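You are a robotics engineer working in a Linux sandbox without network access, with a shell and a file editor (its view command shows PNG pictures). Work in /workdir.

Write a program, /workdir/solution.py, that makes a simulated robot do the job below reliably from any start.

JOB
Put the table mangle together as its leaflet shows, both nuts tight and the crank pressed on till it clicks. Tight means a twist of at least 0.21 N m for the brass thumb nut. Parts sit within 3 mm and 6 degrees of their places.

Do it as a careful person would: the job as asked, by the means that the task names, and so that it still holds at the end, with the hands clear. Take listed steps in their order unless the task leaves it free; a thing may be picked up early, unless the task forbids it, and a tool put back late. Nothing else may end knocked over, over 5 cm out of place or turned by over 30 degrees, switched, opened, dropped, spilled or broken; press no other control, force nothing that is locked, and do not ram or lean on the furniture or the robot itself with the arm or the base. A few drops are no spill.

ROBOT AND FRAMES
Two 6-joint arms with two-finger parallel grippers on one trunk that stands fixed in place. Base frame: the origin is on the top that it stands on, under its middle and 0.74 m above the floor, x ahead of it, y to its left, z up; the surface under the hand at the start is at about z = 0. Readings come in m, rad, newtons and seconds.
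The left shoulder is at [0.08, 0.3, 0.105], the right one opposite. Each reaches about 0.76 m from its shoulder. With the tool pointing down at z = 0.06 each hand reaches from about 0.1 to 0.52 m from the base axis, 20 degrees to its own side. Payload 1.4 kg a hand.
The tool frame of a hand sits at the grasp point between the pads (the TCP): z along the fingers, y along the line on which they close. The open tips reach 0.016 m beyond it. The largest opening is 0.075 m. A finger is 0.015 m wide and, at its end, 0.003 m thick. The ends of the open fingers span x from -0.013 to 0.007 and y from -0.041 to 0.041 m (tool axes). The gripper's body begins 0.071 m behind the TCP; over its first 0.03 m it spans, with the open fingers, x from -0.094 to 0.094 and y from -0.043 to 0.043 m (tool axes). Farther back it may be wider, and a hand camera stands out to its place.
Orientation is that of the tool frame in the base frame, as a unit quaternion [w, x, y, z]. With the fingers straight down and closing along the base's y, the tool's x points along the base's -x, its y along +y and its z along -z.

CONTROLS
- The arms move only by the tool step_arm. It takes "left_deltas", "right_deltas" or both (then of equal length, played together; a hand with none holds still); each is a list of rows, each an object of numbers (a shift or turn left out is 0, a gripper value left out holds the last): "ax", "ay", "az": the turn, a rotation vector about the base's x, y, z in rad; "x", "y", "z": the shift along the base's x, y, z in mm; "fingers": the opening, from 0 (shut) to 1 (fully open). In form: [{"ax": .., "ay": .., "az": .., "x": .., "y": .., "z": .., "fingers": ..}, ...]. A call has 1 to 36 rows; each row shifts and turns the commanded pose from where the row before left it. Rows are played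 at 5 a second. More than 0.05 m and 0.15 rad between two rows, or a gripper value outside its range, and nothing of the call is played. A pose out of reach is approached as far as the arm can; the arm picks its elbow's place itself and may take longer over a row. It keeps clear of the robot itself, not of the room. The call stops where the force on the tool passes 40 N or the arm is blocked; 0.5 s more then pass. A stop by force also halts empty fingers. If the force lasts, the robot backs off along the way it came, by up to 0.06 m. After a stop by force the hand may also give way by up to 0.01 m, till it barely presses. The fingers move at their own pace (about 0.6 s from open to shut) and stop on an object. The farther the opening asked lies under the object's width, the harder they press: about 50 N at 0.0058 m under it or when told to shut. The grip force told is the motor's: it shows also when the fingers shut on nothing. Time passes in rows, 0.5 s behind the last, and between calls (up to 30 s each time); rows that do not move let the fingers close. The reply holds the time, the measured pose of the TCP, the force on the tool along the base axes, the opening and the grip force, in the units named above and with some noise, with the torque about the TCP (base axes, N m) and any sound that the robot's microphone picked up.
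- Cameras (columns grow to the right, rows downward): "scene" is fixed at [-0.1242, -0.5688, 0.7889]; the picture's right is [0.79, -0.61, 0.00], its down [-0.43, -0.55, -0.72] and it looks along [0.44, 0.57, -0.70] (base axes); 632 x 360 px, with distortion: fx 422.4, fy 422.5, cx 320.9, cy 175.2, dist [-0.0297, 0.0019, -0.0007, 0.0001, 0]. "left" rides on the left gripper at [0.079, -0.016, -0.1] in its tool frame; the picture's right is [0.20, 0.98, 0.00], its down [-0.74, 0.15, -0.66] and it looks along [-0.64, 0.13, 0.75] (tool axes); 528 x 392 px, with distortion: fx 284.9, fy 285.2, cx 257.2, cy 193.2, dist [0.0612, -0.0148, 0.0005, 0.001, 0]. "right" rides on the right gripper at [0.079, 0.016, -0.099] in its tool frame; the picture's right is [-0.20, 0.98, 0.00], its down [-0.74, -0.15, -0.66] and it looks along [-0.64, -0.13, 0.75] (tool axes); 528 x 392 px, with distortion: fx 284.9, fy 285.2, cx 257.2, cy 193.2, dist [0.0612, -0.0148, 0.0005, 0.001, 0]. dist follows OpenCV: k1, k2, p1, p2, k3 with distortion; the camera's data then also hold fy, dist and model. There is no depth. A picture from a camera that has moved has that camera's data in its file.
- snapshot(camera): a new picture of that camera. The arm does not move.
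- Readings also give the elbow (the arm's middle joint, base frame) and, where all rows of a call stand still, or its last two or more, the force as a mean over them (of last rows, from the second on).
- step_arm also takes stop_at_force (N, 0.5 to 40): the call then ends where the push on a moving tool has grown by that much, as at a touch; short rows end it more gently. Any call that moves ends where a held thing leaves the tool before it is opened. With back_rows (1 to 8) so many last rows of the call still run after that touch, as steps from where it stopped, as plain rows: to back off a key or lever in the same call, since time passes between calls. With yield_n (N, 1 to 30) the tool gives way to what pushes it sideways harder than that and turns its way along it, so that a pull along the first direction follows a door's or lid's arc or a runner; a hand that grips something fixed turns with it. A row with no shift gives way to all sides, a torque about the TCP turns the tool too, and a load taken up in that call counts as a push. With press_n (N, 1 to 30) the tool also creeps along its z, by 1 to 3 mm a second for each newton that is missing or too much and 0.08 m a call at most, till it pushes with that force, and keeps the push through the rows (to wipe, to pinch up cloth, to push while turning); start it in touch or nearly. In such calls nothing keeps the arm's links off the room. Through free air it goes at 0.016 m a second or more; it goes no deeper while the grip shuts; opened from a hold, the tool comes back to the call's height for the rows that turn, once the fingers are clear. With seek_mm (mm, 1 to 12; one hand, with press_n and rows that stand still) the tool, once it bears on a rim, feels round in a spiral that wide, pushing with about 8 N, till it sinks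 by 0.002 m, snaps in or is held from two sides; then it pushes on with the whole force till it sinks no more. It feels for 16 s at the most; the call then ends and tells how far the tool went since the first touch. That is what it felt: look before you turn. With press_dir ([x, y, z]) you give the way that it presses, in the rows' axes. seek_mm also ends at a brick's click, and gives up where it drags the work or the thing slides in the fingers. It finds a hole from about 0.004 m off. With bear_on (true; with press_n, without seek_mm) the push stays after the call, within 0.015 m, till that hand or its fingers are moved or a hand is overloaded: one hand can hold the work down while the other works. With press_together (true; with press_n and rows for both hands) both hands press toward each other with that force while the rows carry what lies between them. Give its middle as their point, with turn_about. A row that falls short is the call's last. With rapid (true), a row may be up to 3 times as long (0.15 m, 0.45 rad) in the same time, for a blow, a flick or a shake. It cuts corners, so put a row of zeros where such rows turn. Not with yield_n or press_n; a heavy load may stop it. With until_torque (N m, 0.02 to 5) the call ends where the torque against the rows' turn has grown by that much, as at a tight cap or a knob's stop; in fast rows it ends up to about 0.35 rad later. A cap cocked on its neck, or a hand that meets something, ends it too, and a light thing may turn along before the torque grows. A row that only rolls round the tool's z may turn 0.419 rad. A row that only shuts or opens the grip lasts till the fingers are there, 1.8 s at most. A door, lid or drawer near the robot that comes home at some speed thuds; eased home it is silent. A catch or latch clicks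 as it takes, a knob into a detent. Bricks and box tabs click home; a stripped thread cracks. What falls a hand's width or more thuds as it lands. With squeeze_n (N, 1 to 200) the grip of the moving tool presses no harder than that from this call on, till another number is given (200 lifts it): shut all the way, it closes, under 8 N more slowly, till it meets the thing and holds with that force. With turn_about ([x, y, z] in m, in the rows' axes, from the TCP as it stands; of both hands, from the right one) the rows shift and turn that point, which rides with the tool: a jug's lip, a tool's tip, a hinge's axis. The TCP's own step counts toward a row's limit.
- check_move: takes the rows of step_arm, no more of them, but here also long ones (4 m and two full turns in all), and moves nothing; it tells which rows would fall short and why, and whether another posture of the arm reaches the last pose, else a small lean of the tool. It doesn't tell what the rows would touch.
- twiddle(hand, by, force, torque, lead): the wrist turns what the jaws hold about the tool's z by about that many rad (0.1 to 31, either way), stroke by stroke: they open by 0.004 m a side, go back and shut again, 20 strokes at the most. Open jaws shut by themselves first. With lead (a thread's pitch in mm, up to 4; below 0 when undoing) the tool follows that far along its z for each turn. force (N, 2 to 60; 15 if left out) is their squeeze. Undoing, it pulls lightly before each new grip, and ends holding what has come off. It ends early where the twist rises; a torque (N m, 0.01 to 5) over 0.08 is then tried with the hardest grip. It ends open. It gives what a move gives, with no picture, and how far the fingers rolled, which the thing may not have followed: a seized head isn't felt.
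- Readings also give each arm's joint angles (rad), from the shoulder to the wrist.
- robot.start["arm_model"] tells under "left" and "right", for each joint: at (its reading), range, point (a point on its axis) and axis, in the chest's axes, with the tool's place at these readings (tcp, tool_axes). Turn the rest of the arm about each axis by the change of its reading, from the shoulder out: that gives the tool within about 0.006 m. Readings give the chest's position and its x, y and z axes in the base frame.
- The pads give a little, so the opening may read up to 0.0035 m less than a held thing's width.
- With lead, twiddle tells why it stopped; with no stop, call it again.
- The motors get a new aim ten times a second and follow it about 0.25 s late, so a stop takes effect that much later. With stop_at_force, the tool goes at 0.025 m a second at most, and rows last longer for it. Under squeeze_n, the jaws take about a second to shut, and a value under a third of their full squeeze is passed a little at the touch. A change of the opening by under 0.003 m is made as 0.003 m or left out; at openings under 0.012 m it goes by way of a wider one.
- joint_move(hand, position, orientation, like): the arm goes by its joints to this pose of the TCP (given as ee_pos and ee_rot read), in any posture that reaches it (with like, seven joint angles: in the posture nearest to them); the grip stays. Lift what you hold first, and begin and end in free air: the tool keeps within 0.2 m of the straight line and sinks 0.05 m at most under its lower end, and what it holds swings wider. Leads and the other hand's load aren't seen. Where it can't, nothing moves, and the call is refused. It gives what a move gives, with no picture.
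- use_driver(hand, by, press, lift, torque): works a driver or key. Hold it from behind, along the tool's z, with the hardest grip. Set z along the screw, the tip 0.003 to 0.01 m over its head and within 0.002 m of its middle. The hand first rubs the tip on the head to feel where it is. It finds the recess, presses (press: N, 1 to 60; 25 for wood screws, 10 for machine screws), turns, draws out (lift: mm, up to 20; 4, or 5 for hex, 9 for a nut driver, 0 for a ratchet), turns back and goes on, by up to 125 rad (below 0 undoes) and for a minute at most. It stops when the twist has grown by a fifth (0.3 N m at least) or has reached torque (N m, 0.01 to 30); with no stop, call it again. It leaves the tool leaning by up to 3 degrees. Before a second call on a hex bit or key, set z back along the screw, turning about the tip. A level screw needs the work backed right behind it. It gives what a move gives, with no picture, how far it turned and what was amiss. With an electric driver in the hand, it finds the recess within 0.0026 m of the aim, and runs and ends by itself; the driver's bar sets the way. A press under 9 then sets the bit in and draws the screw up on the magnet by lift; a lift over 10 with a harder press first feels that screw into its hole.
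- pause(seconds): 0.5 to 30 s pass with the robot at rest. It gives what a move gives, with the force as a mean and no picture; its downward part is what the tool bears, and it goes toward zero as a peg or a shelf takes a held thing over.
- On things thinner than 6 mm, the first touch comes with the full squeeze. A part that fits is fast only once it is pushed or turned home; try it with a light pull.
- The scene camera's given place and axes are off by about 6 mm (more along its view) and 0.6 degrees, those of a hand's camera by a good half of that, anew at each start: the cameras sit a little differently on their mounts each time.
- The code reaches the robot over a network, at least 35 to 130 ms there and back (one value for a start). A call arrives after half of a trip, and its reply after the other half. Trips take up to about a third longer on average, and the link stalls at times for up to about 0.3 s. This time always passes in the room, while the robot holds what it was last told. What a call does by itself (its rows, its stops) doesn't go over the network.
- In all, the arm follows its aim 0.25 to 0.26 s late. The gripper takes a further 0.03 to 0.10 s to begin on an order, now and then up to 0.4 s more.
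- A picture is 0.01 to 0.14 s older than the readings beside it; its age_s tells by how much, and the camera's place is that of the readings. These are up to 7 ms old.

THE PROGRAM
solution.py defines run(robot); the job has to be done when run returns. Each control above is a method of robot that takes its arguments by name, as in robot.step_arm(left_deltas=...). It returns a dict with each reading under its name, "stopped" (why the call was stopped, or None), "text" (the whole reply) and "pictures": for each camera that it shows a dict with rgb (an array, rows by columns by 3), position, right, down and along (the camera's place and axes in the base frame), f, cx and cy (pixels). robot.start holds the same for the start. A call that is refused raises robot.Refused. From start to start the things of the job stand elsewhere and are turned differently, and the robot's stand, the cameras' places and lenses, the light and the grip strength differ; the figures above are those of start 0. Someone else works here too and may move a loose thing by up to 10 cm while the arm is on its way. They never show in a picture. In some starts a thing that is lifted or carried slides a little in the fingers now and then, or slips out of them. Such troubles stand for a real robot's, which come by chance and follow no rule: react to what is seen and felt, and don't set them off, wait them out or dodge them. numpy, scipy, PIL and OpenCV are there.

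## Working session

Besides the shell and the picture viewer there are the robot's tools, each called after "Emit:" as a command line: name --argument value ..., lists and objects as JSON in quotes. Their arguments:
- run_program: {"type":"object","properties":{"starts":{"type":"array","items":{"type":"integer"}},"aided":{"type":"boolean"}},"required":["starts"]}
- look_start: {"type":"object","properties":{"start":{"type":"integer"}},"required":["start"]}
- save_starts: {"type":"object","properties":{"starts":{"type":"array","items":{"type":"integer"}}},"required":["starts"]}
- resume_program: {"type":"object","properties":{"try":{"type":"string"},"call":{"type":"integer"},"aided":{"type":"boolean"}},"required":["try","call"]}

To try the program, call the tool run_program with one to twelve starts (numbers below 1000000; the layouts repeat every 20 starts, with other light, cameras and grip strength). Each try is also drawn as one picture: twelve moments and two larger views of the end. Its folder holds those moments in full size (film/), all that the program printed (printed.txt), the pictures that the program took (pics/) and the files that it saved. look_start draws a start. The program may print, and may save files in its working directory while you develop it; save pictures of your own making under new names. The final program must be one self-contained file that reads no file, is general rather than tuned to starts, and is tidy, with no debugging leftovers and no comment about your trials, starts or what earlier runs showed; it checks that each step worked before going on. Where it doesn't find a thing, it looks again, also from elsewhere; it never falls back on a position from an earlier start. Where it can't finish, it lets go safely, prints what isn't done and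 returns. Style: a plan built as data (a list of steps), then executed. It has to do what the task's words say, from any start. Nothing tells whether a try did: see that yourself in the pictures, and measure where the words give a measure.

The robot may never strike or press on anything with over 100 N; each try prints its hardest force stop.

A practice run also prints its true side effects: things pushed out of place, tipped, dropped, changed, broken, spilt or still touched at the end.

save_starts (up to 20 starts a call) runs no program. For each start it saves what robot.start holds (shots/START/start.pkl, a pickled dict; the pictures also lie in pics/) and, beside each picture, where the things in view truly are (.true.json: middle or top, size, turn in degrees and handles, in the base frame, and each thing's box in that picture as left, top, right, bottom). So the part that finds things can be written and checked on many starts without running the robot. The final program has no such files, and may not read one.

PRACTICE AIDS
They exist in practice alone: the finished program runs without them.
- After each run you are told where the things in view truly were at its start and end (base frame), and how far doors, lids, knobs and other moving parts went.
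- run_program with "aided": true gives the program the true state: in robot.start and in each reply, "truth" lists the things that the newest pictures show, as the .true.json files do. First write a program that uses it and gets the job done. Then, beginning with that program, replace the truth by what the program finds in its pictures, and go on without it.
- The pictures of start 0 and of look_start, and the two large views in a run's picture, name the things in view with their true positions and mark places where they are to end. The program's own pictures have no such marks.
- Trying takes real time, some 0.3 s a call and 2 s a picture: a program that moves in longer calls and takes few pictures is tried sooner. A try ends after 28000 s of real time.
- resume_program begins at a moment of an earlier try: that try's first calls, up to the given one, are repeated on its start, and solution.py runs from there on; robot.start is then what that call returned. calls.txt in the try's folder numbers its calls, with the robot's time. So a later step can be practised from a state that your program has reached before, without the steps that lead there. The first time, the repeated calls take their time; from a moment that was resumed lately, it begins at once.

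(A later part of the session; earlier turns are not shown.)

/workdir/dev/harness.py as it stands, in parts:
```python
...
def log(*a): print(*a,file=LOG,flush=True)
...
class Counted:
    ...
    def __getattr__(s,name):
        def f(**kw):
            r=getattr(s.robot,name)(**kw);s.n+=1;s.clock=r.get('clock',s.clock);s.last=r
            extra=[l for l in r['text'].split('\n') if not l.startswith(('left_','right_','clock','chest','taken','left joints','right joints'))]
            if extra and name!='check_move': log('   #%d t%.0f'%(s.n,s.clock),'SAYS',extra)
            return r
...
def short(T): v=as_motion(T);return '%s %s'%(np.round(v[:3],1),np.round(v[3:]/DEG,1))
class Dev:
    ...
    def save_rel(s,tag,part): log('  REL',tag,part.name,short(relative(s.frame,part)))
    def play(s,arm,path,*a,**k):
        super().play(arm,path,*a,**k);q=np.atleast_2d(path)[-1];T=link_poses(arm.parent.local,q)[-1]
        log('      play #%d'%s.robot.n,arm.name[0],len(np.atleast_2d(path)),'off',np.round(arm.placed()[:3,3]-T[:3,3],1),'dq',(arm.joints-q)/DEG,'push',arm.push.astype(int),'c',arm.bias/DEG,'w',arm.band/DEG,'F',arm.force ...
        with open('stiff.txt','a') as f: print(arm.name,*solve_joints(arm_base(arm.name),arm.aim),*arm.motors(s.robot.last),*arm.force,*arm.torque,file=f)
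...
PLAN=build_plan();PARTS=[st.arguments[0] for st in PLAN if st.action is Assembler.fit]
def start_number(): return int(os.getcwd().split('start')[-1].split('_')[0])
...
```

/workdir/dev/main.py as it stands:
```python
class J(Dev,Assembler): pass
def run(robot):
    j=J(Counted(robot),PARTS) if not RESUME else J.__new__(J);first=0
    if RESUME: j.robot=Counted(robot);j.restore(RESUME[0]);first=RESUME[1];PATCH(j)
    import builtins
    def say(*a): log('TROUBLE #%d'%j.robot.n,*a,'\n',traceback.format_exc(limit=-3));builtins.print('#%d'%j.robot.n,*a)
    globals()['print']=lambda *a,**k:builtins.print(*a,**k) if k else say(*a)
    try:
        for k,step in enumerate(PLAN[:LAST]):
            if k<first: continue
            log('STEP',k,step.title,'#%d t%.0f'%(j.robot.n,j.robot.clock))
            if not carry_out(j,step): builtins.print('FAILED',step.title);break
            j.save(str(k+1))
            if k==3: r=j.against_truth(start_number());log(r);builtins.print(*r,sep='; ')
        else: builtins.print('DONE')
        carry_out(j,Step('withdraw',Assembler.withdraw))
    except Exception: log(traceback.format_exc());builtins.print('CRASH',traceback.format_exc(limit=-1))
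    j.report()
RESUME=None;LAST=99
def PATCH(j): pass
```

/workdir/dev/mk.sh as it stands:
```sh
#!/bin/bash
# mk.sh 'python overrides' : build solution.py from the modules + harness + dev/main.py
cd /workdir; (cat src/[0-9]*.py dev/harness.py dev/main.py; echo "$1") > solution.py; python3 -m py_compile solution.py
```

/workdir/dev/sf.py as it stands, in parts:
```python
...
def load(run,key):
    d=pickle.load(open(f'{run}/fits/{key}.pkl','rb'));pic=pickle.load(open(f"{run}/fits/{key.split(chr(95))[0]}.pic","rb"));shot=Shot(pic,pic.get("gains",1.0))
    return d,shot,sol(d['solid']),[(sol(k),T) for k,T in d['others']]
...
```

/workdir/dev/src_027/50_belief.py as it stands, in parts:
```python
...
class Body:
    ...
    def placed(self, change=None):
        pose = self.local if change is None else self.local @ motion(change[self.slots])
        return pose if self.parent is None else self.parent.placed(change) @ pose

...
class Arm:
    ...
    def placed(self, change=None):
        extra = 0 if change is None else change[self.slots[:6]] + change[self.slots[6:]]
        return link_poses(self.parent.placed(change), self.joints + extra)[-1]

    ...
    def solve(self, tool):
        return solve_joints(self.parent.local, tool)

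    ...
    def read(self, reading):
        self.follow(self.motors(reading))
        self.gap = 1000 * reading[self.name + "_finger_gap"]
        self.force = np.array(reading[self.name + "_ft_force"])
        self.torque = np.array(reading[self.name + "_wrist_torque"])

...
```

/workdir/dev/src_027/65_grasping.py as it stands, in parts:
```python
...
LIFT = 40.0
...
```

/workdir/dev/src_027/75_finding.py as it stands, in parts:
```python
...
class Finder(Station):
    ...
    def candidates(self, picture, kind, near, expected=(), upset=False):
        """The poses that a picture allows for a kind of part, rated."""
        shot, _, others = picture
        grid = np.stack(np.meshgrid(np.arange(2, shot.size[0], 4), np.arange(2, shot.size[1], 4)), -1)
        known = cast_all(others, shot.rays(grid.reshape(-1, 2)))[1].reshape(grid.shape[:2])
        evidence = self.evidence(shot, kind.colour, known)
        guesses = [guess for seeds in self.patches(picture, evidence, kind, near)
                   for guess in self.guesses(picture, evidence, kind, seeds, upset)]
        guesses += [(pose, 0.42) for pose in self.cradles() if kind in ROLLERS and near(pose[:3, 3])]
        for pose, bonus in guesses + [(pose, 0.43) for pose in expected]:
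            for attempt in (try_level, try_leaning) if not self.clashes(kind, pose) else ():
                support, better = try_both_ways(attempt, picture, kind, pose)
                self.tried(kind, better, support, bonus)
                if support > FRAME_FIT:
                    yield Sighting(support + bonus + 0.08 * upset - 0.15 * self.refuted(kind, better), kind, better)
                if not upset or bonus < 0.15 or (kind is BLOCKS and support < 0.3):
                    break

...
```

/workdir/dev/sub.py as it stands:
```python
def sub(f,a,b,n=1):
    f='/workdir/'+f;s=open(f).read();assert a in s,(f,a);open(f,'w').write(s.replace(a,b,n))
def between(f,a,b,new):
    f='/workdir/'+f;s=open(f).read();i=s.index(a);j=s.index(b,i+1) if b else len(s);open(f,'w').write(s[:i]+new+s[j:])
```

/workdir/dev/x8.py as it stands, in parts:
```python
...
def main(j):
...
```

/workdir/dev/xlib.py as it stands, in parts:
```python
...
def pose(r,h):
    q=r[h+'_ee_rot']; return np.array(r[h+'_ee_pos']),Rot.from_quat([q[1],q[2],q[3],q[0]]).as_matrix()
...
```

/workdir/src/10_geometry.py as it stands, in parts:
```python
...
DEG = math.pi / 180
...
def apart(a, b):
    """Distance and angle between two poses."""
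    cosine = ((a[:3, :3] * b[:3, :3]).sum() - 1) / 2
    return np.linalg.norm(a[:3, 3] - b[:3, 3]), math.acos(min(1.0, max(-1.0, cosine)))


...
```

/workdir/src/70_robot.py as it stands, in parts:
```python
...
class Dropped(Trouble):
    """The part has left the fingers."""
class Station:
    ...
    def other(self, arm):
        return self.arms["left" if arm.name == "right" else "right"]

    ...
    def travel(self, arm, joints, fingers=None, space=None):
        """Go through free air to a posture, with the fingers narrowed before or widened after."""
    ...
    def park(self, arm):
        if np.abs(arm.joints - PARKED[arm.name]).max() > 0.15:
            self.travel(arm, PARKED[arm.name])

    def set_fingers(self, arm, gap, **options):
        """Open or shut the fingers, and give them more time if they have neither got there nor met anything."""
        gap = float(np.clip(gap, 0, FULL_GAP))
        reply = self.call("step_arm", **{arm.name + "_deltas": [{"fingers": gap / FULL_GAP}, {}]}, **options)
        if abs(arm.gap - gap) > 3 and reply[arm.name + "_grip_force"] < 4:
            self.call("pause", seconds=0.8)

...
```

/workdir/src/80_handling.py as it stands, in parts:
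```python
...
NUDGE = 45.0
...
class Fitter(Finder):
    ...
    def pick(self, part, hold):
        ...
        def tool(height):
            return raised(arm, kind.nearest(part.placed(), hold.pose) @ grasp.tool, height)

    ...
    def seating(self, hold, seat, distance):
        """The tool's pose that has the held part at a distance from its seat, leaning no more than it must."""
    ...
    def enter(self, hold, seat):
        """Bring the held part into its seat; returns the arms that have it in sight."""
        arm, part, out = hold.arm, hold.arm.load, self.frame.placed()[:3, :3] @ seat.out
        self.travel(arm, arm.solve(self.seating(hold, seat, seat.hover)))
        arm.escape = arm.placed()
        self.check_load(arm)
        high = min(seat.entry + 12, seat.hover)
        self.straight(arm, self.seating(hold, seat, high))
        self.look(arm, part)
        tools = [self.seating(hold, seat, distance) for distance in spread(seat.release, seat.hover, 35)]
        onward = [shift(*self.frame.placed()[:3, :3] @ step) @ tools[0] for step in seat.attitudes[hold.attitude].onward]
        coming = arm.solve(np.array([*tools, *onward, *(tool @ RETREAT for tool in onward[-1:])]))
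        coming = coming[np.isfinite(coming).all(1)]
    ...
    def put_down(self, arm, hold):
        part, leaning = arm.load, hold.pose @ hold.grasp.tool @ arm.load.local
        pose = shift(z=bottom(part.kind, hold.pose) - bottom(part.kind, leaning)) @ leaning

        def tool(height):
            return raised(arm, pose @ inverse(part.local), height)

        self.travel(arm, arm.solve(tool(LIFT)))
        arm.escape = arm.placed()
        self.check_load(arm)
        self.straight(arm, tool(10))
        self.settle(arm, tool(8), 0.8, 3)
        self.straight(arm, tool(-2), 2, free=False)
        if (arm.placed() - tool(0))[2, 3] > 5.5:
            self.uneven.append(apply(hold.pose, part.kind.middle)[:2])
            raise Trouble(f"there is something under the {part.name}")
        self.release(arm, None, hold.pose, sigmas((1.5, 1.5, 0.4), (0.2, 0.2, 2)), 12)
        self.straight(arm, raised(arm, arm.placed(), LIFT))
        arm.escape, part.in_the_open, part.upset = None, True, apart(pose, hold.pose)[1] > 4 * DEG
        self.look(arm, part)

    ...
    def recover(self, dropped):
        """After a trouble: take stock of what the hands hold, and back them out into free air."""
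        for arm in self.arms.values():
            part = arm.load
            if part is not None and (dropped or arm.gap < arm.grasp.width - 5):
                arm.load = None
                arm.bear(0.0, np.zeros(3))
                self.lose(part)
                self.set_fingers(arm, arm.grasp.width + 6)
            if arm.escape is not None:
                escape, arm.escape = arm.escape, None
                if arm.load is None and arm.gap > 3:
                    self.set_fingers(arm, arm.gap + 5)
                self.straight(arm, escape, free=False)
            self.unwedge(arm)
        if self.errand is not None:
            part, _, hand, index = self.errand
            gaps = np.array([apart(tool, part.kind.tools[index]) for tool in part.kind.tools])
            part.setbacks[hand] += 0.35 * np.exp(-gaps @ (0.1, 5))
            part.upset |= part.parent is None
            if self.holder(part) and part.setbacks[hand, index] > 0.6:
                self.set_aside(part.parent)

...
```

```bash
cd /workdir && export OMP_NUM_THREADS=1 && cat > /tmp/e.py <<'EOF'
exec(open('/workdir/dev/sub.py').read())
H='src/80_handling.py'
sub('src/75_finding.py','''[(pose, 0.43) for pose in expected]''','''[(pose, 0.43 if kind.size < 100 else 0.49) for pose in expected]''')
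sub(H,'''        self.travel(arm, arm.solve(tool(LIFT)))
''','''        self.make_room(arm)
        self.travel(arm, arm.solve(tool(LIFT)))
''')
sub(H,'''        self.travel(arm, arm.solve(self.seating(hold, seat, seat.hover)))
''','''        self.make_room(arm)
        self.travel(arm, arm.solve(self.seating(hold, seat, seat.hover)))
''')
sub('src/70_robot.py','''    def set_fingers(''','''    def make_room(self, arm):
        """Take the other arm out of an arm's way, if it can get by."""
        with suppress(Blocked):
            self.park(self.other(arm))

    def set_fingers(''')
sub(H,'''        for arm in self.arms.values():
            with suppress(Blocked):
                self.park(arm)
''','''        for arm in self.arms.values():
            self.make_room(arm)
''')
sub(H,'''        if (arm.placed() - tool(0))[2, 3] > 5.5:
''','''        short = (arm.placed() - tool(0))[2, 3]
        if short > 5.5 + self.attempt:
''')
sub(H,'''part.upset = None, True, apart(pose, hold.pose)[1] > 4 * DEG''','''part.upset = None, True, short > 5.5 or apart(pose, hold.pose)[1] > 4 * DEG''')
sub('dev/harness.py','''            r=getattr(s.robot,name)(**kw);''','''            if s.__dict__.get('inject'):
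                rows=[v for k,v in kw.items() if k.endswith('deltas')][0];rows[-3]['fingers']=s.inject;s.inject=None
            r=getattr(s.robot,name)(**kw);''')
sub('dev/harness.py','''    def play(s,arm,path,*a,**k):
''','''    def pick(s,part,hold):
        super().pick(part,hold);s.fresh=True
    def nudge(s,part):
        log('  NUDGE',part.name,short(part.placed()));super().nudge(part)
    def put_down(s,arm,hold):
        log('  PUT',arm.load.name,short(hold.pose),'lean %.0f'%(apart(hold.pose,hold.pose@hold.grasp.tool@arm.load.local)[1]/DEG));super().put_down(arm,hold)
    def play(s,arm,path,*a,**k):
        if arm.load is not None and s.__dict__.get('fresh') and arm.escape is None:
            s.fresh=False
            if len(path)>6 and DROPS.get(s.__dict__.get('step'),0)>RNG.uniform():
                DROPS[s.step]*=.2;n=min(int(RNG.integers(5,13)),len(path)-1);s.robot.inject=min(1,(arm.gap+14)/75);super().play(arm,path[:n],free=False)
                log('  INJECTED',arm.load.name,short(arm.load.placed()));s.set_fingers(arm,0);raise Dropped('injected')
''')
sub('dev/harness.py','''            log('STEP',k,''','''            j.step=k;log('STEP',k,''')
sub('dev/main.py','''RESUME=None;''','''DROPS={};RNG=np.random.default_rng(start_number());RESUME=None;''') if 'RESUME=None;' in open('/workdir/dev/main.py').read() else None
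EOF
python3 /tmp/e.py 2>&1 | tail -3; grep -n "log('STEP'" dev/*.py | cut -c1-120; tail -3 dev/main.py
```

```text
    ~~~^^^^^^^^^^^^^^^^^^^^^^^^^^^^^^^^^^^^^^^^^^^^^^^^^^^^^^^^^^^^^^^^^^^^^^^^^^^^^^^^^^^^^^^^^^^
  File "<string>", line 2, in sub
AssertionError: ('/workdir/dev/harness.py', "            log('STEP',k,")
dev/main.py:11:            log('STEP',k,step.title,'#%d t%.0f'%(j.robot.n,j.robot.clock))
dev/sol_024.py:2676:            log('STEP',k,step.title,'#%d t%.0f'%(j.robot.n,j.robot.clock))
dev/sol_025.py:2773:            log('STEP',k,step.title,'#%d t%.0f'%(j.robot.n,j.robot.clock))
dev/sol_026.py:2831:            log('STEP',k,step.title,'#%d t%.0f'%(j.robot.n,j.robot.clock))
dev/sol_027.py:2865:            log('STEP',k,step.title,'#%d t%.0f'%(j.robot.n,j.robot.clock))
dev/x1.py:12:            log('STEP',name);part=[t for t in j.things if getattr(t,'kind',None) is kind and t.seat is None
dev/x3.py:9:    log('STEP',name);part=loose(j,kind);j.insert(j.bring(part,seat),seat);j.save_rel(name,part);j.save(name)
    j.report()
RESUME=None;LAST=99
def PATCH(j): pass
```

```bash
cd /workdir && export OMP_NUM_THREADS=1 && cat > /tmp/e.py <<'EOF'
exec(open('/workdir/dev/sub.py').read())
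sub('dev/main.py','''            log('STEP',k,''','''            j.step=k;log('STEP',k,''')
sub('dev/main.py','''RESUME=None;''','''DROPS={};RNG=np.random.default_rng(start_number());RESUME=None;''')
sub('dev/main.py',''';builtins.print('#%d'%j.robot.n,*a)''','''''')
sub('dev/main.py',''';builtins.print(*r,sep='; ')''','')
EOF
python3 /tmp/e.py
dev/mk.sh '
_g=start_number()//100%3
DROPS={k:.9 for k in [(4,5,6,7),(8,9,10,11,12),(13,14,17,18,19)][_g]};LAST=[8,13,21][_g]' && cp solution.py dev/sol_028.py; python3 dev/feas.py '[3]' | head -20
```

```text
 3 bR    0.5s 1.4 RL [(140, -160, 0)] w15 pick 8/0.36 seat 22/0.29 att 0
 3 bL    0.5s 1.4 RL [(140, -160, 0)] w15 pick 0/0.41 seat 22/0.32 att 0
 3 wood  0.2s 0.8 L [] w44 pick 15/0.32 seat 33/0.50 att 0
 3 rub   0.4s 0.7 L [] w44 pick 0/0.39 seat 30/0.49 att 0
 3 pR    0.3s 0.7 L [] w15 pick 22/0.55 seat 22/0.28 att 0
 3 pL    0.2s 0.7 L [] w15 pick 22/0.40 seat 22/0.30 att 0
 3 sR    2.8s 0.7 L [] w16 pick 22/0.78 seat 22/0.34 att 0
 3 sL    2.1s 0.6 L [] w16 pick 22/0.58 seat 23/0.35 att 0
 3 beam  0.4s 1.8 L [] w60 pick 0/0.22 seat 12/0.10 att -12
 3 nR    2.2s 0.7 L [] w28 pick 30/0.62 seat 30/0.40 att 0
 3 fF    3.5s 0.7 L [] w12 pick 0/0.37 seat 0/0.24 att 0
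 3 fB    0.5s 1.3 L [] w12 pick 0/0.42 seat 0/0.06 att 0
```

Emit:
run_program --starts '[300,306,309,313,402,404,411,415,505,508,512,516]'

```text
start 300: the program ran to its end; ended at 814 s after 345 calls; force stops 0; side effects: none; picture: runs/028_start300/film.png
truly, at the start (base frame, m): mangle frame middle [0.441, 0.012, 0.091], turned -87.0 degrees; bronze bearing middle [0.236, -0.321, 0.016], turned -101.0 degrees; pressure block middle [0.295, -0.297, 0.023], turned -82.0 degrees; coil spring middle [0.349, -0.29, 0.017], turned -82.0 degrees; bronze bearing middle [0.223, -0.271, 0.016], turned 109.0 degrees; pressure block middle [0.305, -0.368, 0.023], turned -82.0 degrees; coil spring middle [0.358, -0.361, 0.017], turned -82.0 degrees; wooden roller middle [0.212, -0.027, 0.032], turned 7.0 degrees; rubber roller middle [0.289, -0.029, 0.032], turned 7.0 degrees; feed board middle [0.326, 0.315, 0.015], turned -2.0 degrees; feed board middle [0.323, 0.235, 0.015], turned -2.0 degrees; top beam middle [0.33, 0.407, 0.02], turned -2.0 degrees; brass thumb nut middle [0.4, -0.283, 0.012], turned -82.0 degrees; brass thumb nut middle [0.41, -0.354, 0.012], turned -82.0 degrees; mangle crank middle [0.473, -0.309, 0.015], turned 7.0 degrees; small parts tray middle [0.364, -0.324, 0.006], turned -82.0 degrees
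truly, at the end (base frame, m): mangle frame middle [0.441, 0.012, 0.091], turned -87.0 degrees; bronze bearing middle [0.448, -0.112, 0.046], turned -85.0 degrees; pressure block middle [0.295, -0.297, 0.023], turned -82.0 degrees; bronze bearing middle [0.433, 0.135, 0.046], turned -86.0 degrees; pressure block middle [0.305, -0.368, 0.023], turned -82.0 degrees; coil spring middle [0.358, -0.361, 0.017], turned -82.0 degrees; wooden roller middle [0.241, -0.032, 0.032], turned -173.0 degrees; rubber roller middle [0.294, -0.028, 0.032], turned -173.0 degrees; feed board middle [0.326, 0.315, 0.015], turned -2.0 degrees; feed board middle [0.323, 0.235, 0.015], turned -2.0 degrees; top beam middle [0.33, 0.407, 0.02], turned -2.0 degrees; brass thumb nut middle [0.41, -0.354, 0.012], turned -82.0 degrees; mangle crank middle [0.473, -0.309, 0.015], turned 7.0 degrees
FAILED fit the wooden roller

start 306: the program ran to its end; ended at 1089 s after 502 calls; force stops 0; side effects: none; picture: runs/028_start306/film.png
truly, at the start (base frame, m): mangle frame middle [0.454, 0.116, 0.091], turned -96.0 degrees; bronze bearing middle [0.154, -0.276, 0.012], turned 77.0 degrees; pressure block middle [0.306, -0.204, 0.023], turned -90.0 degrees; coil spring middle [0.36, -0.204, 0.017], turned -90.0 degrees; bronze bearing middle [0.251, -0.297, 0.016], turned -119.0 degrees; pressure block middle [0.306, -0.276, 0.023], turned -90.0 degrees; coil spring middle [0.36, -0.276, 0.017], turned -90.0 degrees; wooden roller middle [0.212, 0.117, 0.032], turned 0.0 degrees; rubber roller middle [0.288, 0.106, 0.032], turned 0.0 degrees; feed board middle [0.357, 0.434, 0.015], turned -1.0 degrees; feed board middle [0.356, 0.354, 0.015], turned -1.0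 degrees; top beam middle [0.358, 0.526, 0.02], turned -1.0 degrees; brass thumb nut middle [0.412, -0.204, 0.012], turned -90.0 degrees; brass thumb nut middle [0.412, -0.276, 0.012], turned -90.0 degrees; mangle crank middle [0.48, -0.24, 0.015], turned -1.0 degrees; small parts tray middle [0.37, -0.24, 0.006], turned -90.0 degrees
truly, at the end (base frame, m): mangle frame middle [0.454, 0.116, 0.091], turned -96.0 degrees; pressure block middle [0.308, -0.205, 0.023], turned -86.0 degrees; coil spring middle [0.36, -0.204, 0.017], turned -90.0 degrees; pressure block middle [0.334, -0.342, 0.012], turned 90.0 degrees; coil spring middle [0.36, -0.276, 0.017], turned -90.0 degrees; wooden roller middle [0.454, 0.118, 0.058], turned -6.0 degrees; rubber roller middle [0.454, 0.105, 0.102], turned -6.0 degrees; feed board middle [0.357, 0.434, 0.015], turned -1.0 degrees; feed board middle [0.356, 0.354, 0.015], turned -1.0 degrees; top beam middle [0.358, 0.526, 0.02], turned -1.0 degrees; brass thumb nut middle [0.412, -0.204, 0.012], turned -90.0 degrees; brass thumb nut middle [0.412, -0.276, 0.012], turned -90.0 degrees; mangle crank middle [0.48, -0.24, 0.015], turned -1.0 degrees
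DONE

start 309: the program ran to its end; ended at 2734 s after 1004 calls; force stops 0; side effects: none; picture: runs/028_start309/film.png
truly, at the start (base frame, m): mangle frame middle [0.452, 0.024, 0.091], turned -87.0 degrees; bronze bearing middle [0.225, -0.352, 0.016], turned 129.0 degrees; pressure block middle [0.286, -0.313, 0.023], turned -86.0 degrees; coil spring middle [0.34, -0.309, 0.017], turned -86.0 degrees; pressure block middle [0.291, -0.385, 0.023], turned -86.0 degrees; coil spring middle [0.344, -0.381, 0.017], turned -86.0 degrees; wooden roller middle [0.211, 0.005, 0.032], turned 13.0 degrees; rubber roller middle [0.288, 0.011, 0.032], turned 13.0 degrees; feed board middle [0.301, 0.352, 0.015], turned 5.0 degrees; feed board middle [0.309, 0.272, 0.015], turned 5.0 degrees; top beam middle [0.293, 0.444, 0.02], turned 5.0 degrees; brass thumb nut middle [0.392, -0.306, 0.012], turned -86.0 degrees; brass thumb nut middle [0.396, -0.378, 0.012], turned -86.0 degrees; mangle crank middle [0.462, -0.337, 0.015], turned 3.0 degrees; small parts tray middle [0.352, -0.345, 0.006], turned -86.0 degrees; long parts tray middle [0.3, 0.362, 0.006], turned -85.0 degrees
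truly, at the end (base frame, m): mangle frame middle [0.452, 0.024, 0.091], turned -87.0 degrees; bronze bearing middle [0.445, 0.148, 0.046], turned -87.0 degrees; pressure block middle [0.286, -0.313, 0.023], turned -86.0 degrees; coil spring middle [0.34, -0.309, 0.017], turned -86.0 degrees; pressure block middle [0.291, -0.385, 0.023], turned -86.0 degrees; coil spring middle [0.344, -0.381, 0.017], turned -86.0 degrees; wooden roller middle [0.271, 0.007, 0.039], turned -7.0 degrees; rubber roller middle [0.313, 0.024, 0.032], turned 9.0 degrees; feed board middle [0.301, 0.352, 0.015], turned 5.0 degrees; feed board middle [0.309, 0.272, 0.015], turned 5.0 degrees; top beam middle [0.293, 0.444, 0.02], turned 5.0 degrees; brass thumb nut middle [0.392, -0.306, 0.012], turned -86.0 degrees
FAILED fit the wooden roller

start 313: the program ran to its end; ended at 796 s after 321 calls; force stops 0; side effects: none; picture: runs/028_start313/film.png
truly, at the start (base frame, m): mangle frame middle [0.45, -0.048, 0.091], turned -97.0 degrees; bronze bearing middle [0.235, -0.357, 0.016], turned 83.0 degrees; pressure block middle [0.285, -0.336, 0.023], turned -90.0 degrees; coil spring middle [0.339, -0.336, 0.017], turned -90.0 degrees; bronze bearing middle [0.12, -0.473, 0.012], turned -102.0 degrees; pressure block middle [0.285, -0.408, 0.023], turned -90.0 degrees; coil spring middle [0.339, -0.408, 0.017], turned -90.0 degrees; wooden roller middle [0.219, -0.086, 0.032], turned 5.0 degrees; rubber roller middle [0.296, -0.09, 0.032], turned 5.0 degrees; feed board middle [0.327, 0.297, 0.015], turned -6.0 degrees; feed board middle [0.319, 0.218, 0.015], turned -6.0 degrees; top beam middle [0.336, 0.389, 0.02], turned -6.0 degrees; brass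 thumb nut middle [0.391, -0.336, 0.012], turned -90.0 degrees; brass thumb nut middle [0.391, -0.408, 0.012], turned -90.0 degrees; mangle crank middle [0.459, -0.372, 0.015], turned -1.0 degrees; long parts tray middle [0.328, 0.307, 0.006], turned -96.0 degrees
truly, at the end (base frame, m): mangle frame middle [0.45, -0.048, 0.091], turned -97.0 degrees; pressure block middle [0.285, -0.336, 0.023], turned -90.0 degrees; coil spring middle [0.339, -0.336, 0.017], turned -90.0 degrees; pressure block middle [0.285, -0.408, 0.023], turned -90.0 degrees; coil spring middle [0.339, -0.408, 0.017], turned -90.0 degrees; wooden roller middle [0.346, -0.045, 0.022], turned 176.0 degrees; rubber roller middle [0.291, -0.091, 0.032], turned 5.0 degrees; feed board middle [0.327, 0.297, 0.015], turned -6.0 degrees; feed board middle [0.319, 0.218, 0.015], turned -6.0 degrees; top beam middle [0.336, 0.389, 0.02], turned -6.0 degrees; brass thumb nut middle [0.391, -0.336, 0.012], turned -90.0 degrees; brass thumb nut middle [0.391, -0.408, 0.012], turned -90.0 degrees; mangle crank middle [0.459, -0.372, 0.015], turned -1.0 degrees
FAILED fit the wooden roller

start 402: the program ran to its end; ended at 1153 s after 650 calls; force stops 0; side effects: none; picture: runs/028_start402/film.png
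truly, at the start (base frame, m): mangle frame middle [0.434, 0.007, 0.091], turned -91.0 degrees; bronze bearing middle [0.238, -0.443, 0.012], turned 8.0 degrees; pressure block middle [0.319, -0.255, 0.023], turned -94.0 degrees; coil spring middle [0.373, -0.259, 0.017], turned -94.0 degrees; bronze bearing middle [0.256, -0.323, 0.016], turned -94.0 degrees; pressure block middle [0.314, -0.327, 0.023], turned -94.0 degrees; coil spring middle [0.368, -0.33, 0.017], turned -94.0 degrees; wooden roller middle [0.214, -0.017, 0.032], turned 6.0 degrees; rubber roller middle [0.291, -0.02, 0.032], turned 6.0 degrees; feed board middle [0.317, 0.31, 0.015], turned 5.0 degrees; feed board middle [0.325, 0.23, 0.015], turned 5.0 degrees; top beam middle [0.309, 0.401, 0.02], turned 5.0 degrees; brass thumb nut middle [0.425, -0.262, 0.012], turned -94.0 degrees; brass thumb nut middle [0.42, -0.334, 0.012], turned -94.0 degrees; mangle crank middle [0.49, -0.302, 0.015], turned -5.0 degrees; small parts tray middle [0.381, -0.295, 0.006], turned -94.0 degrees
truly, at the end (base frame, m): mangle frame middle [0.434, 0.007, 0.091], turned -91.0 degrees; wooden roller middle [0.433, 0.008, 0.058], turned -1.0 degrees; feed board middle [0.309, 0.308, 0.015], turned 6.0 degrees; feed board middle [0.325, 0.23, 0.015], turned 5.0 degrees; top beam middle [0.433, 0.007, 0.171], turned -91.0 degrees; brass thumb nut middle [0.42, -0.334, 0.012], turned -94.0 degrees; mangle crank middle [0.49, -0.302, 0.015], turned -5.0 degrees
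DONE

start 404: the program ran to its end; ended at 1894 s after 637 calls; force stops 0; side effects: none; picture: runs/028_start404/film.png
truly, at the start (base frame, m): mangle frame middle [0.39, -0.033, 0.091], turned -93.0 degrees; bronze bearing middle [0.202, -0.37, 0.016], turned -142.0 degrees; pressure block middle [0.271, -0.358, 0.023], turned -89.0 degrees; coil spring middle [0.325, -0.357, 0.017], turned -89.0 degrees; pressure block middle [0.273, -0.43, 0.023], turned -89.0 degrees; coil spring middle [0.327, -0.429, 0.017], turned -89.0 degrees; wooden roller middle [0.164, -0.115, 0.032], turned 6.0 degrees; rubber roller middle [0.241, -0.118, 0.032], turned 6.0 degrees; feed board middle [0.277, 0.301, 0.015], turned -1.0 degrees; feed board middle [0.276, 0.221, 0.015], turned -1.0 degrees; top beam middle [0.278, 0.393, 0.02], turned -1.0 degrees; brass thumb nut middle [0.377, -0.356, 0.012], turned -89.0 degrees; brass thumb nut middle [0.379, -0.428, 0.012], turned -89.0 degrees; mangle crank middle [0.446, -0.39, 0.015], turned 0.0 degrees; long parts tray middle [0.277, 0.311, 0.006], turned -91.0 degrees; small parts tray middle [0.336, -0.393, 0.006], turned -89.0 degrees
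truly, at the end (base frame, m): mangle frame middle [0.39, -0.033, 0.091], turned -93.0 degrees; bronze bearing middle [0.003, -0.456, 0.012], turned -174.0 degrees; rubber roller middle [0.241, -0.118, 0.032], turned 6.0 degrees; feed board middle [0.277, 0.301, 0.015], turned -1.0 degrees; feed board middle [0.276, 0.221, 0.015], turned -1.0 degrees; top beam middle [0.278, 0.393, 0.02], turned -1.0 degrees; brass thumb nut middle [0.377, -0.356, 0.012], turned -89.0 degrees; brass thumb nut middle [0.379, -0.428, 0.012], turned -89.0 degrees; mangle crank middle [0.446, -0.39, 0.015], turned 0.0 degrees
FAILED fit the left bearing

start 411: the program ran to its end; ended at 2215 s after 1007 calls; force stops 0; side effects: none; picture: runs/028_start411/film.png
truly, at the start (base frame, m): mangle frame middle [0.445, 0.11, 0.091], turned -87.0 degrees; bronze bearing middle [0.246, -0.16, 0.016], turned 85.0 degrees; pressure block middle [0.306, -0.19, 0.023], turned -93.0 degrees; coil spring middle [0.36, -0.192, 0.017], turned -93.0 degrees; bronze bearing middle [0.156, -0.339, 0.012], turned -38.0 degrees; pressure block middle [0.303, -0.262, 0.023], turned -93.0 degrees; coil spring middle [0.357, -0.264, 0.017], turned -93.0 degrees; wooden roller middle [0.219, 0.052, 0.032], turned 1.0 degrees; rubber roller middle [0.295, 0.042, 0.032], turned 1.0 degrees; feed board middle [0.315, 0.424, 0.015], turned 11.0 degrees; feed board middle [0.329, 0.345, 0.015], turned 11.0 degrees; top beam middle [0.298, 0.514, 0.02], turned 11.0 degrees; brass thumb nut middle [0.412, -0.194, 0.012], turned -93.0 degrees; brass thumb nut middle [0.409, -0.266, 0.012], turned -93.0 degrees; mangle crank middle [0.479, -0.233, 0.015], turned -4.0 degrees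; small parts tray middle [0.369, -0.229, 0.006], turned -93.0 degrees
truly, at the end (base frame, m): mangle frame middle [0.445, 0.11, 0.091], turned -87.0 degrees; pressure block middle [0.438, 0.234, 0.121], turned -87.0 degrees; wooden roller middle [0.444, 0.112, 0.058], turned 3.0 degrees; rubber roller middle [0.446, 0.1, 0.102], turned 3.0 degrees; feed board middle [0.315, 0.424, 0.015], turned 11.0 degrees; feed board middle [0.329, 0.345, 0.015], turned 11.0 degrees; top beam middle [0.444, 0.111, 0.171], turned -87.0 degrees; brass thumb nut middle [0.419, -0.196, 0.012], turned -103.0 degrees; brass thumb nut middle [0.408, -0.267, 0.012], turned -92.0 degrees; mangle crank middle [0.477, -0.233, 0.015], turned -3.0 degrees
DONE

start 415: the program ran to its end; ended at 1986 s after 901 calls; force stops 0; side effects: none; picture: runs/028_start415/film.png
truly, at the start (base frame, m): mangle frame middle [0.45, 0.12, 0.091], turned -97.0 degrees; bronze bearing middle [0.148, -0.294, 0.012], turned -33.0 degrees; pressure block middle [0.331, -0.193, 0.023], turned -78.0 degrees; coil spring middle [0.384, -0.182, 0.017], turned -78.0 degrees; bronze bearing middle [0.207, -0.362, 0.012], turned -97.0 degrees; pressure block middle [0.347, -0.264, 0.023], turned -78.0 degrees; coil spring middle [0.399, -0.252, 0.017], turned -78.0 degrees; wooden roller middle [0.211, 0.09, 0.032], turned -3.0 degrees; rubber roller middle [0.286, 0.074, 0.032], turned -3.0 degrees; feed board middle [0.352, 0.428, 0.015], turned -1.0 degrees; feed board middle [0.35, 0.348, 0.015], turned -1.0 degrees; top beam middle [0.353, 0.52, 0.02], turned -1.0 degrees; brass thumb nut middle [0.435, -0.171, 0.012], turned -78.0 degrees; brass thumb nut middle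 [0.45, -0.241, 0.012], turned -78.0 degrees; mangle crank middle [0.509, -0.191, 0.015], turned 11.0 degrees; small parts tray middle [0.402, -0.215, 0.006], turned -78.0 degrees
truly, at the end (base frame, m): mangle frame middle [0.45, 0.12, 0.091], turned -97.0 degrees; pressure block middle [0.463, 0.243, 0.12], turned -97.0 degrees; wooden roller middle [0.449, 0.12, 0.058], turned -7.0 degrees; rubber roller middle [0.449, 0.109, 0.102], turned -7.0 degrees; feed board middle [0.343, 0.422, 0.015], turned 2.0 degrees; feed board middle [0.348, 0.348, 0.015], turned -1.0 degrees; top beam middle [0.45, 0.12, 0.171], turned -96.0 degrees; brass thumb nut middle [0.425, -0.166, 0.012], turned -80.0 degrees; brass thumb nut middle [0.437, -0.237, 0.012], turned -80.0 degrees; mangle crank middle [0.499, -0.188, 0.016], turned 9.0 degrees
DONE

start 505: the program ran to its end; ended at 2220 s after 1229 calls; force stops 0; side effects: mangle crank is still touched; picture: runs/028_start505/film.png
truly, at the start (base frame, m): mangle frame middle [0.446, 0.106, 0.091], turned -89.0 degrees; bronze bearing middle [0.265, -0.242, 0.016], turned 8.0 degrees; pressure block middle [0.325, -0.209, 0.023], turned -91.0 degrees; coil spring middle [0.379, -0.209, 0.017], turned -91.0 degrees; bronze bearing middle [0.161, -0.303, 0.012], turned 120.0 degrees; pressure block middle [0.324, -0.281, 0.023], turned -91.0 degrees; coil spring middle [0.378, -0.281, 0.017], turned -91.0 degrees; wooden roller middle [0.232, 0.049, 0.032], turned 0.0 degrees; rubber roller middle [0.308, 0.038, 0.032], turned 0.0 degrees; feed board middle [0.319, 0.417, 0.015], turned -3.0 degrees; feed board middle [0.315, 0.337, 0.015], turned -3.0 degrees; top beam middle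 [0.323, 0.509, 0.02], turned -3.0 degrees; brass thumb nut middle [0.431, -0.21, 0.012], turned -91.0 degrees; brass thumb nut middle [0.43, -0.282, 0.012], turned -91.0 degrees; mangle crank middle [0.499, -0.246, 0.015], turned -2.0 degrees; small parts tray middle [0.389, -0.245, 0.006], turned -91.0 degrees
truly, at the end (base frame, m): mangle frame middle [0.446, 0.106, 0.091], turned -89.0 degrees; wooden roller middle [0.446, 0.108, 0.058], turned 1.0 degrees; rubber roller middle [0.447, 0.094, 0.102], turned 1.0 degrees; feed board middle [0.498, 0.107, 0.077], turned 91.0 degrees; top beam middle [0.445, 0.107, 0.171], turned -89.0 degrees; brass thumb nut middle [0.471, -0.018, 0.173], turned -84.0 degrees; mangle crank middle [0.45, -0.182, 0.063], turned -13.0 degrees; small parts tray middle [0.393, -0.245, 0.006], turned -91.0 degrees; roller rest middle [0.271, 0.049, 0.018], turned -90.0 degrees; yellow t-shirt middle [0.383, -0.451, 0.032], its own corners (two of the hem, then the upper outer ends) [[0.304, -0.455, 0.001], [0.376, -0.447, 0.001], [0.432, -0.549, 0.001], [0.328, -0.374, 0.001]], the middle of its top edge [0.467, -0.473, 0.005], 21% lying open
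FAILED fit the crank

start 508: the program ran to its end; ended at 4001 s after 1721 calls; force stops 0; side effects: none; picture: runs/028_start508/film.png
truly, at the start (base frame, m): mangle frame middle [0.391, 0.123, 0.091], turned -87.0 degrees; bronze bearing middle [0.204, -0.167, 0.016], turned -72.0 degrees; pressure block middle [0.252, -0.203, 0.023], turned -92.0 degrees; coil spring middle [0.306, -0.205, 0.017], turned -92.0 degrees; bronze bearing middle [0.204, -0.293, 0.016], turned 142.0 degrees; pressure block middle [0.249, -0.275, 0.023], turned -92.0 degrees; coil spring middle [0.303, -0.277, 0.017], turned -92.0 degrees; wooden roller middle [0.178, 0.058, 0.032], turned 1.0 degrees; rubber roller middle [0.254, 0.049, 0.032], turned 1.0 degrees; feed board middle [0.291, 0.449, 0.015], turned -4.0 degrees; feed board middle [0.285, 0.369, 0.015], turned -4.0 degrees; top beam middle [0.297, 0.54, 0.02], turned -4.0 degrees; brass thumb nut middle [0.358, -0.207, 0.012], turned -92.0 degrees; brass thumb nut middle [0.355, -0.279, 0.012], turned -92.0 degrees; mangle crank middle [0.424, -0.245, 0.015], turned -3.0 degrees; small parts tray middle [0.315, -0.241, 0.006], turned -92.0 degrees
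truly, at the end (base frame, m): mangle frame middle [0.391, 0.123, 0.091], turned -87.0 degrees; pressure block middle [0.398, 0.0, 0.121], turned -87.0 degrees; pressure block middle [0.386, 0.247, 0.121], turned 93.0 degrees; coil spring middle [0.388, 0.248, 0.14], turned -19.0 degrees; wooden roller middle [0.392, 0.121, 0.058], turned 3.0 degrees; rubber roller middle [0.391, 0.113, 0.102], turned 3.0 degrees; feed board middle [0.339, 0.12, 0.077], turned -87.0 degrees; feed board middle [0.444, 0.127, 0.077], turned 93.0 degrees; top beam middle [0.39, 0.124, 0.171], turned -87.0 degrees; brass thumb nut middle [0.363, 0.246, 0.173], turned 31.0 degrees; brass thumb nut middle [0.42, 0.001, 0.173], turned -81.0 degrees; mangle crank middle [0.381, -0.13, 0.032], turned 3.0 degrees
FAILED fit the crank

start 512: the program ran to its end; ended at 3744 s after 1669 calls; force stops 0; side effects: none; picture: runs/028_start512/film.png
truly, at the start (base frame, m): mangle frame middle [0.45, 0.03, 0.091], turned -91.0 degrees; bronze bearing middle [0.262, -0.356, 0.016], turned -136.0 degrees; pressure block middle [0.317, -0.284, 0.023], turned -88.0 degrees; coil spring middle [0.371, -0.282, 0.017], turned -88.0 degrees; bronze bearing middle [0.119, -0.427, 0.012], turned -4.0 degrees; pressure block middle [0.32, -0.356, 0.023], turned -88.0 degrees; coil spring middle [0.374, -0.354, 0.017], turned -88.0 degrees; wooden roller middle [0.228, 0.005, 0.032], turned 3.0 degrees; rubber roller middle [0.304, -0.002, 0.032], turned 3.0 degrees; feed board middle [0.316, 0.325, 0.015], turned -2.0 degrees; feed board middle [0.313, 0.245, 0.015], turned -2.0 degrees; top beam middle [0.32, 0.417, 0.02], turned -2.0 degrees; brass thumb nut middle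 [0.423, -0.28, 0.012], turned -88.0 degrees; brass thumb nut middle [0.426, -0.352, 0.012], turned -88.0 degrees; mangle crank middle [0.493, -0.313, 0.015], turned 1.0 degrees; small parts tray middle [0.383, -0.318, 0.006], turned -88.0 degrees
truly, at the end (base frame, m): mangle frame middle [0.45, 0.03, 0.091], turned -91.0 degrees; pressure block middle [0.449, -0.094, 0.121], turned -91.0 degrees; coil spring middle [0.446, -0.094, 0.14], turned -64.0 degrees; pressure block middle [0.451, 0.154, 0.121], turned 89.0 degrees; wooden roller middle [0.45, 0.032, 0.058], turned -1.0 degrees; rubber roller middle [0.451, 0.021, 0.102], turned -1.0 degrees; feed board middle [0.398, 0.031, 0.077], turned -91.0 degrees; feed board middle [0.298, 0.001, 0.017], turned 91.0 degrees; top beam middle [0.45, 0.031, 0.171], turned -91.0 degrees; brass thumb nut middle [0.429, 0.154, 0.173], turned -57.0 degrees; brass thumb nut middle [0.472, -0.094, 0.173], turned -71.0 degrees; mangle crank middle [0.493, -0.313, 0.015], turned 1.0 degrees
FAILED fit the rear feed board

start 516: the program ran to its end; ended at 2305 s after 1391 calls; force stops 0; side effects: none; picture: runs/028_start516/film.png
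truly, at the start (base frame, m): mangle frame middle [0.453, 0.054, 0.091], turned -82.0 degrees; bronze bearing middle [0.254, -0.359, 0.016], turned -172.0 degrees; pressure block middle [0.295, -0.248, 0.023], turned -82.0 degrees; coil spring middle [0.349, -0.241, 0.017], turned -82.0 degrees; bronze bearing middle [0.235, -0.294, 0.016], turned 108.0 degrees; pressure block middle [0.305, -0.32, 0.023], turned -82.0 degrees; coil spring middle [0.358, -0.312, 0.017], turned -82.0 degrees; wooden roller middle [0.23, 0.05, 0.032], turned 0.0 degrees; rubber roller middle [0.306, 0.038, 0.032], turned 0.0 degrees; feed board middle [0.343, 0.388, 0.015], turned 7.0 degrees; feed board middle [0.353, 0.309, 0.015], turned 7.0 degrees; top beam middle [0.331, 0.479, 0.02], turned 7.0 degrees; brass thumb nut middle [0.4, -0.234, 0.012], turned -82.0 degrees; brass thumb nut middle [0.41, -0.305, 0.012], turned -82.0 degrees; mangle crank middle [0.473, -0.26, 0.015], turned 7.0 degrees; small parts tray middle [0.364, -0.276, 0.006], turned -82.0 degrees
truly, at the end (base frame, m): mangle frame middle [0.453, 0.054, 0.091], turned -82.0 degrees; bronze bearing middle [0.436, 0.178, 0.046], turned -82.0 degrees; pressure block middle [0.436, 0.178, 0.121], turned 98.0 degrees; coil spring middle [0.437, 0.178, 0.141], turned 28.0 degrees; wooden roller middle [0.452, 0.055, 0.058], turned 8.0 degrees; rubber roller middle [0.455, 0.045, 0.102], turned 8.0 degrees; feed board middle [0.402, 0.047, 0.077], turned -82.0 degrees; feed board middle [0.505, 0.062, 0.077], turned 98.0 degrees; top beam middle [0.452, 0.055, 0.171], turned -82.0 degrees; brass thumb nut middle [0.414, 0.174, 0.173], turned -47.0 degrees; brass thumb nut middle [0.493, -0.065, 0.173],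 turned -72.0 degrees; mangle crank middle [0.48, -0.126, 0.071], turned 8.0 degrees
DONE
```

```bash
cd /workdir; cat > dev/tr.sh <<'EOF'
#!/bin/bash
# tr.sh RUN STEP [n]: the story of one step
awk -v a="STEP $2 " '/^STEP/{on=index($0,a)==1} on' /workdir/runs/$1/log.txt | grep -E "^TROUBLE|PLAN|AGREED|INJECTED|NUDGE|PUT|left the tool'" | sed -E 's/fit the [a-z ]*: //; s/ +/ /g; s/; the commanded.*//' | cut -c1-125 | head -${3:-30}
EOF
chmod +x dev/tr.sh; for r in runs/028_*; do echo -n "${r#runs/028_start}: "; awk '/^STEP/{if(s!="" && (i||t))printf "%s(i%d n%d t%d) ",s,i,n,t; s=$2;i=0;t=0;n=0} /INJECTED/{i++} /NUDGE/{n++} /^TROUBLE/{t++} END{printf "%s(i%d n%d t%d)\n",s,i,n,t}' $r/log.txt; done; echo; dev/tr.sh 028_start404 5 22; grep -E "TRUTH bearing" runs/028_start404/log.txt
```

```text
300: 4(i2 n0 t2) 5(i2 n0 t1) 6(i2 n24 t14)
306: 4(i4 n1 t3) 5(i2 n0 t1) 7(i4 n0 t2)
309: 4(i2 n0 t1) 5(i2 n0 t1) 6(i2 n2 t14)
313: 4(i2 n0 t1) 5(i2 n0 t1) 6(i2 n24 t14)
402: 8(i2 n0 t1) 9(i2 n0 t1) 10(i2 n0 t1) 12(i4 n0 t2)
404: 5(i0 n0 t14)
411: 4(i0 n0 t1) 8(i2 n0 t1) 9(i6 n0 t6) 10(i2 n0 t1) 11(i2 n0 t1) 12(i0 n0 t2)
415: 4(i0 n0 t2) 8(i2 n0 t1) 9(i2 n4 t7) 10(i2 n0 t1) 11(i2 n0 t1) 12(i2 n0 t1)
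505: 5(i0 n0 t1) 13(i2 n0 t1) 14(i2 n0 t1) 17(i2 n0 t1) 18(i2 n0 t1) 19(i2 n0 t28)
508: 5(i0 n0 t1) 13(i2 n0 t1) 14(i4 n0 t3) 17(i2 n0 t1) 18(i2 n0 t1) 19(i2 n0 t14)
512: 13(i0 n0 t1) 14(i2 n0 t1) 17(i2 n0 t1) 18(i4 n0 t14)
516: 13(i2 n0 t1) 17(i2 n0 t1) 18(i2 n0 t1) 19(i4 n0 t3) 20(i0 n0 t0)

 PLAN 1.7 RL [(391, -33, 13)] w15 pick 8/0.37 seat 23/0.30
TROUBLE #147 the bearing is not where it was 
 AGREED [152, 155, 157] bearing 0.7s []
TROUBLE #190 the bearing is not to be found 
TROUBLE #229 the bearing is not to be found 
TROUBLE #264 the bearing is not to be found 
TROUBLE #299 the bearing is not to be found 
TROUBLE #335 the bearing is not to be found 
TROUBLE #373 the bearing is not to be found 
TROUBLE #412 the bearing is not to be found 
TROUBLE #451 the bearing is not to be found 
TROUBLE #489 the bearing is not to be found 
TROUBLE #524 the bearing is not to be found 
TROUBLE #563 the bearing is not to be found 
TROUBLE #599 the bearing is not to be found 
TROUBLE #636 the bearing is not to be found 
   TRUTH bearing 5.0 0.8 [ 198.4 -372.1    1.3] [ -0.    0.  127.2]
   TRUTH bearing 3.7 2.3 [  62.5 -455.3    1.5] [ 0.1 -0.  83.7]
```

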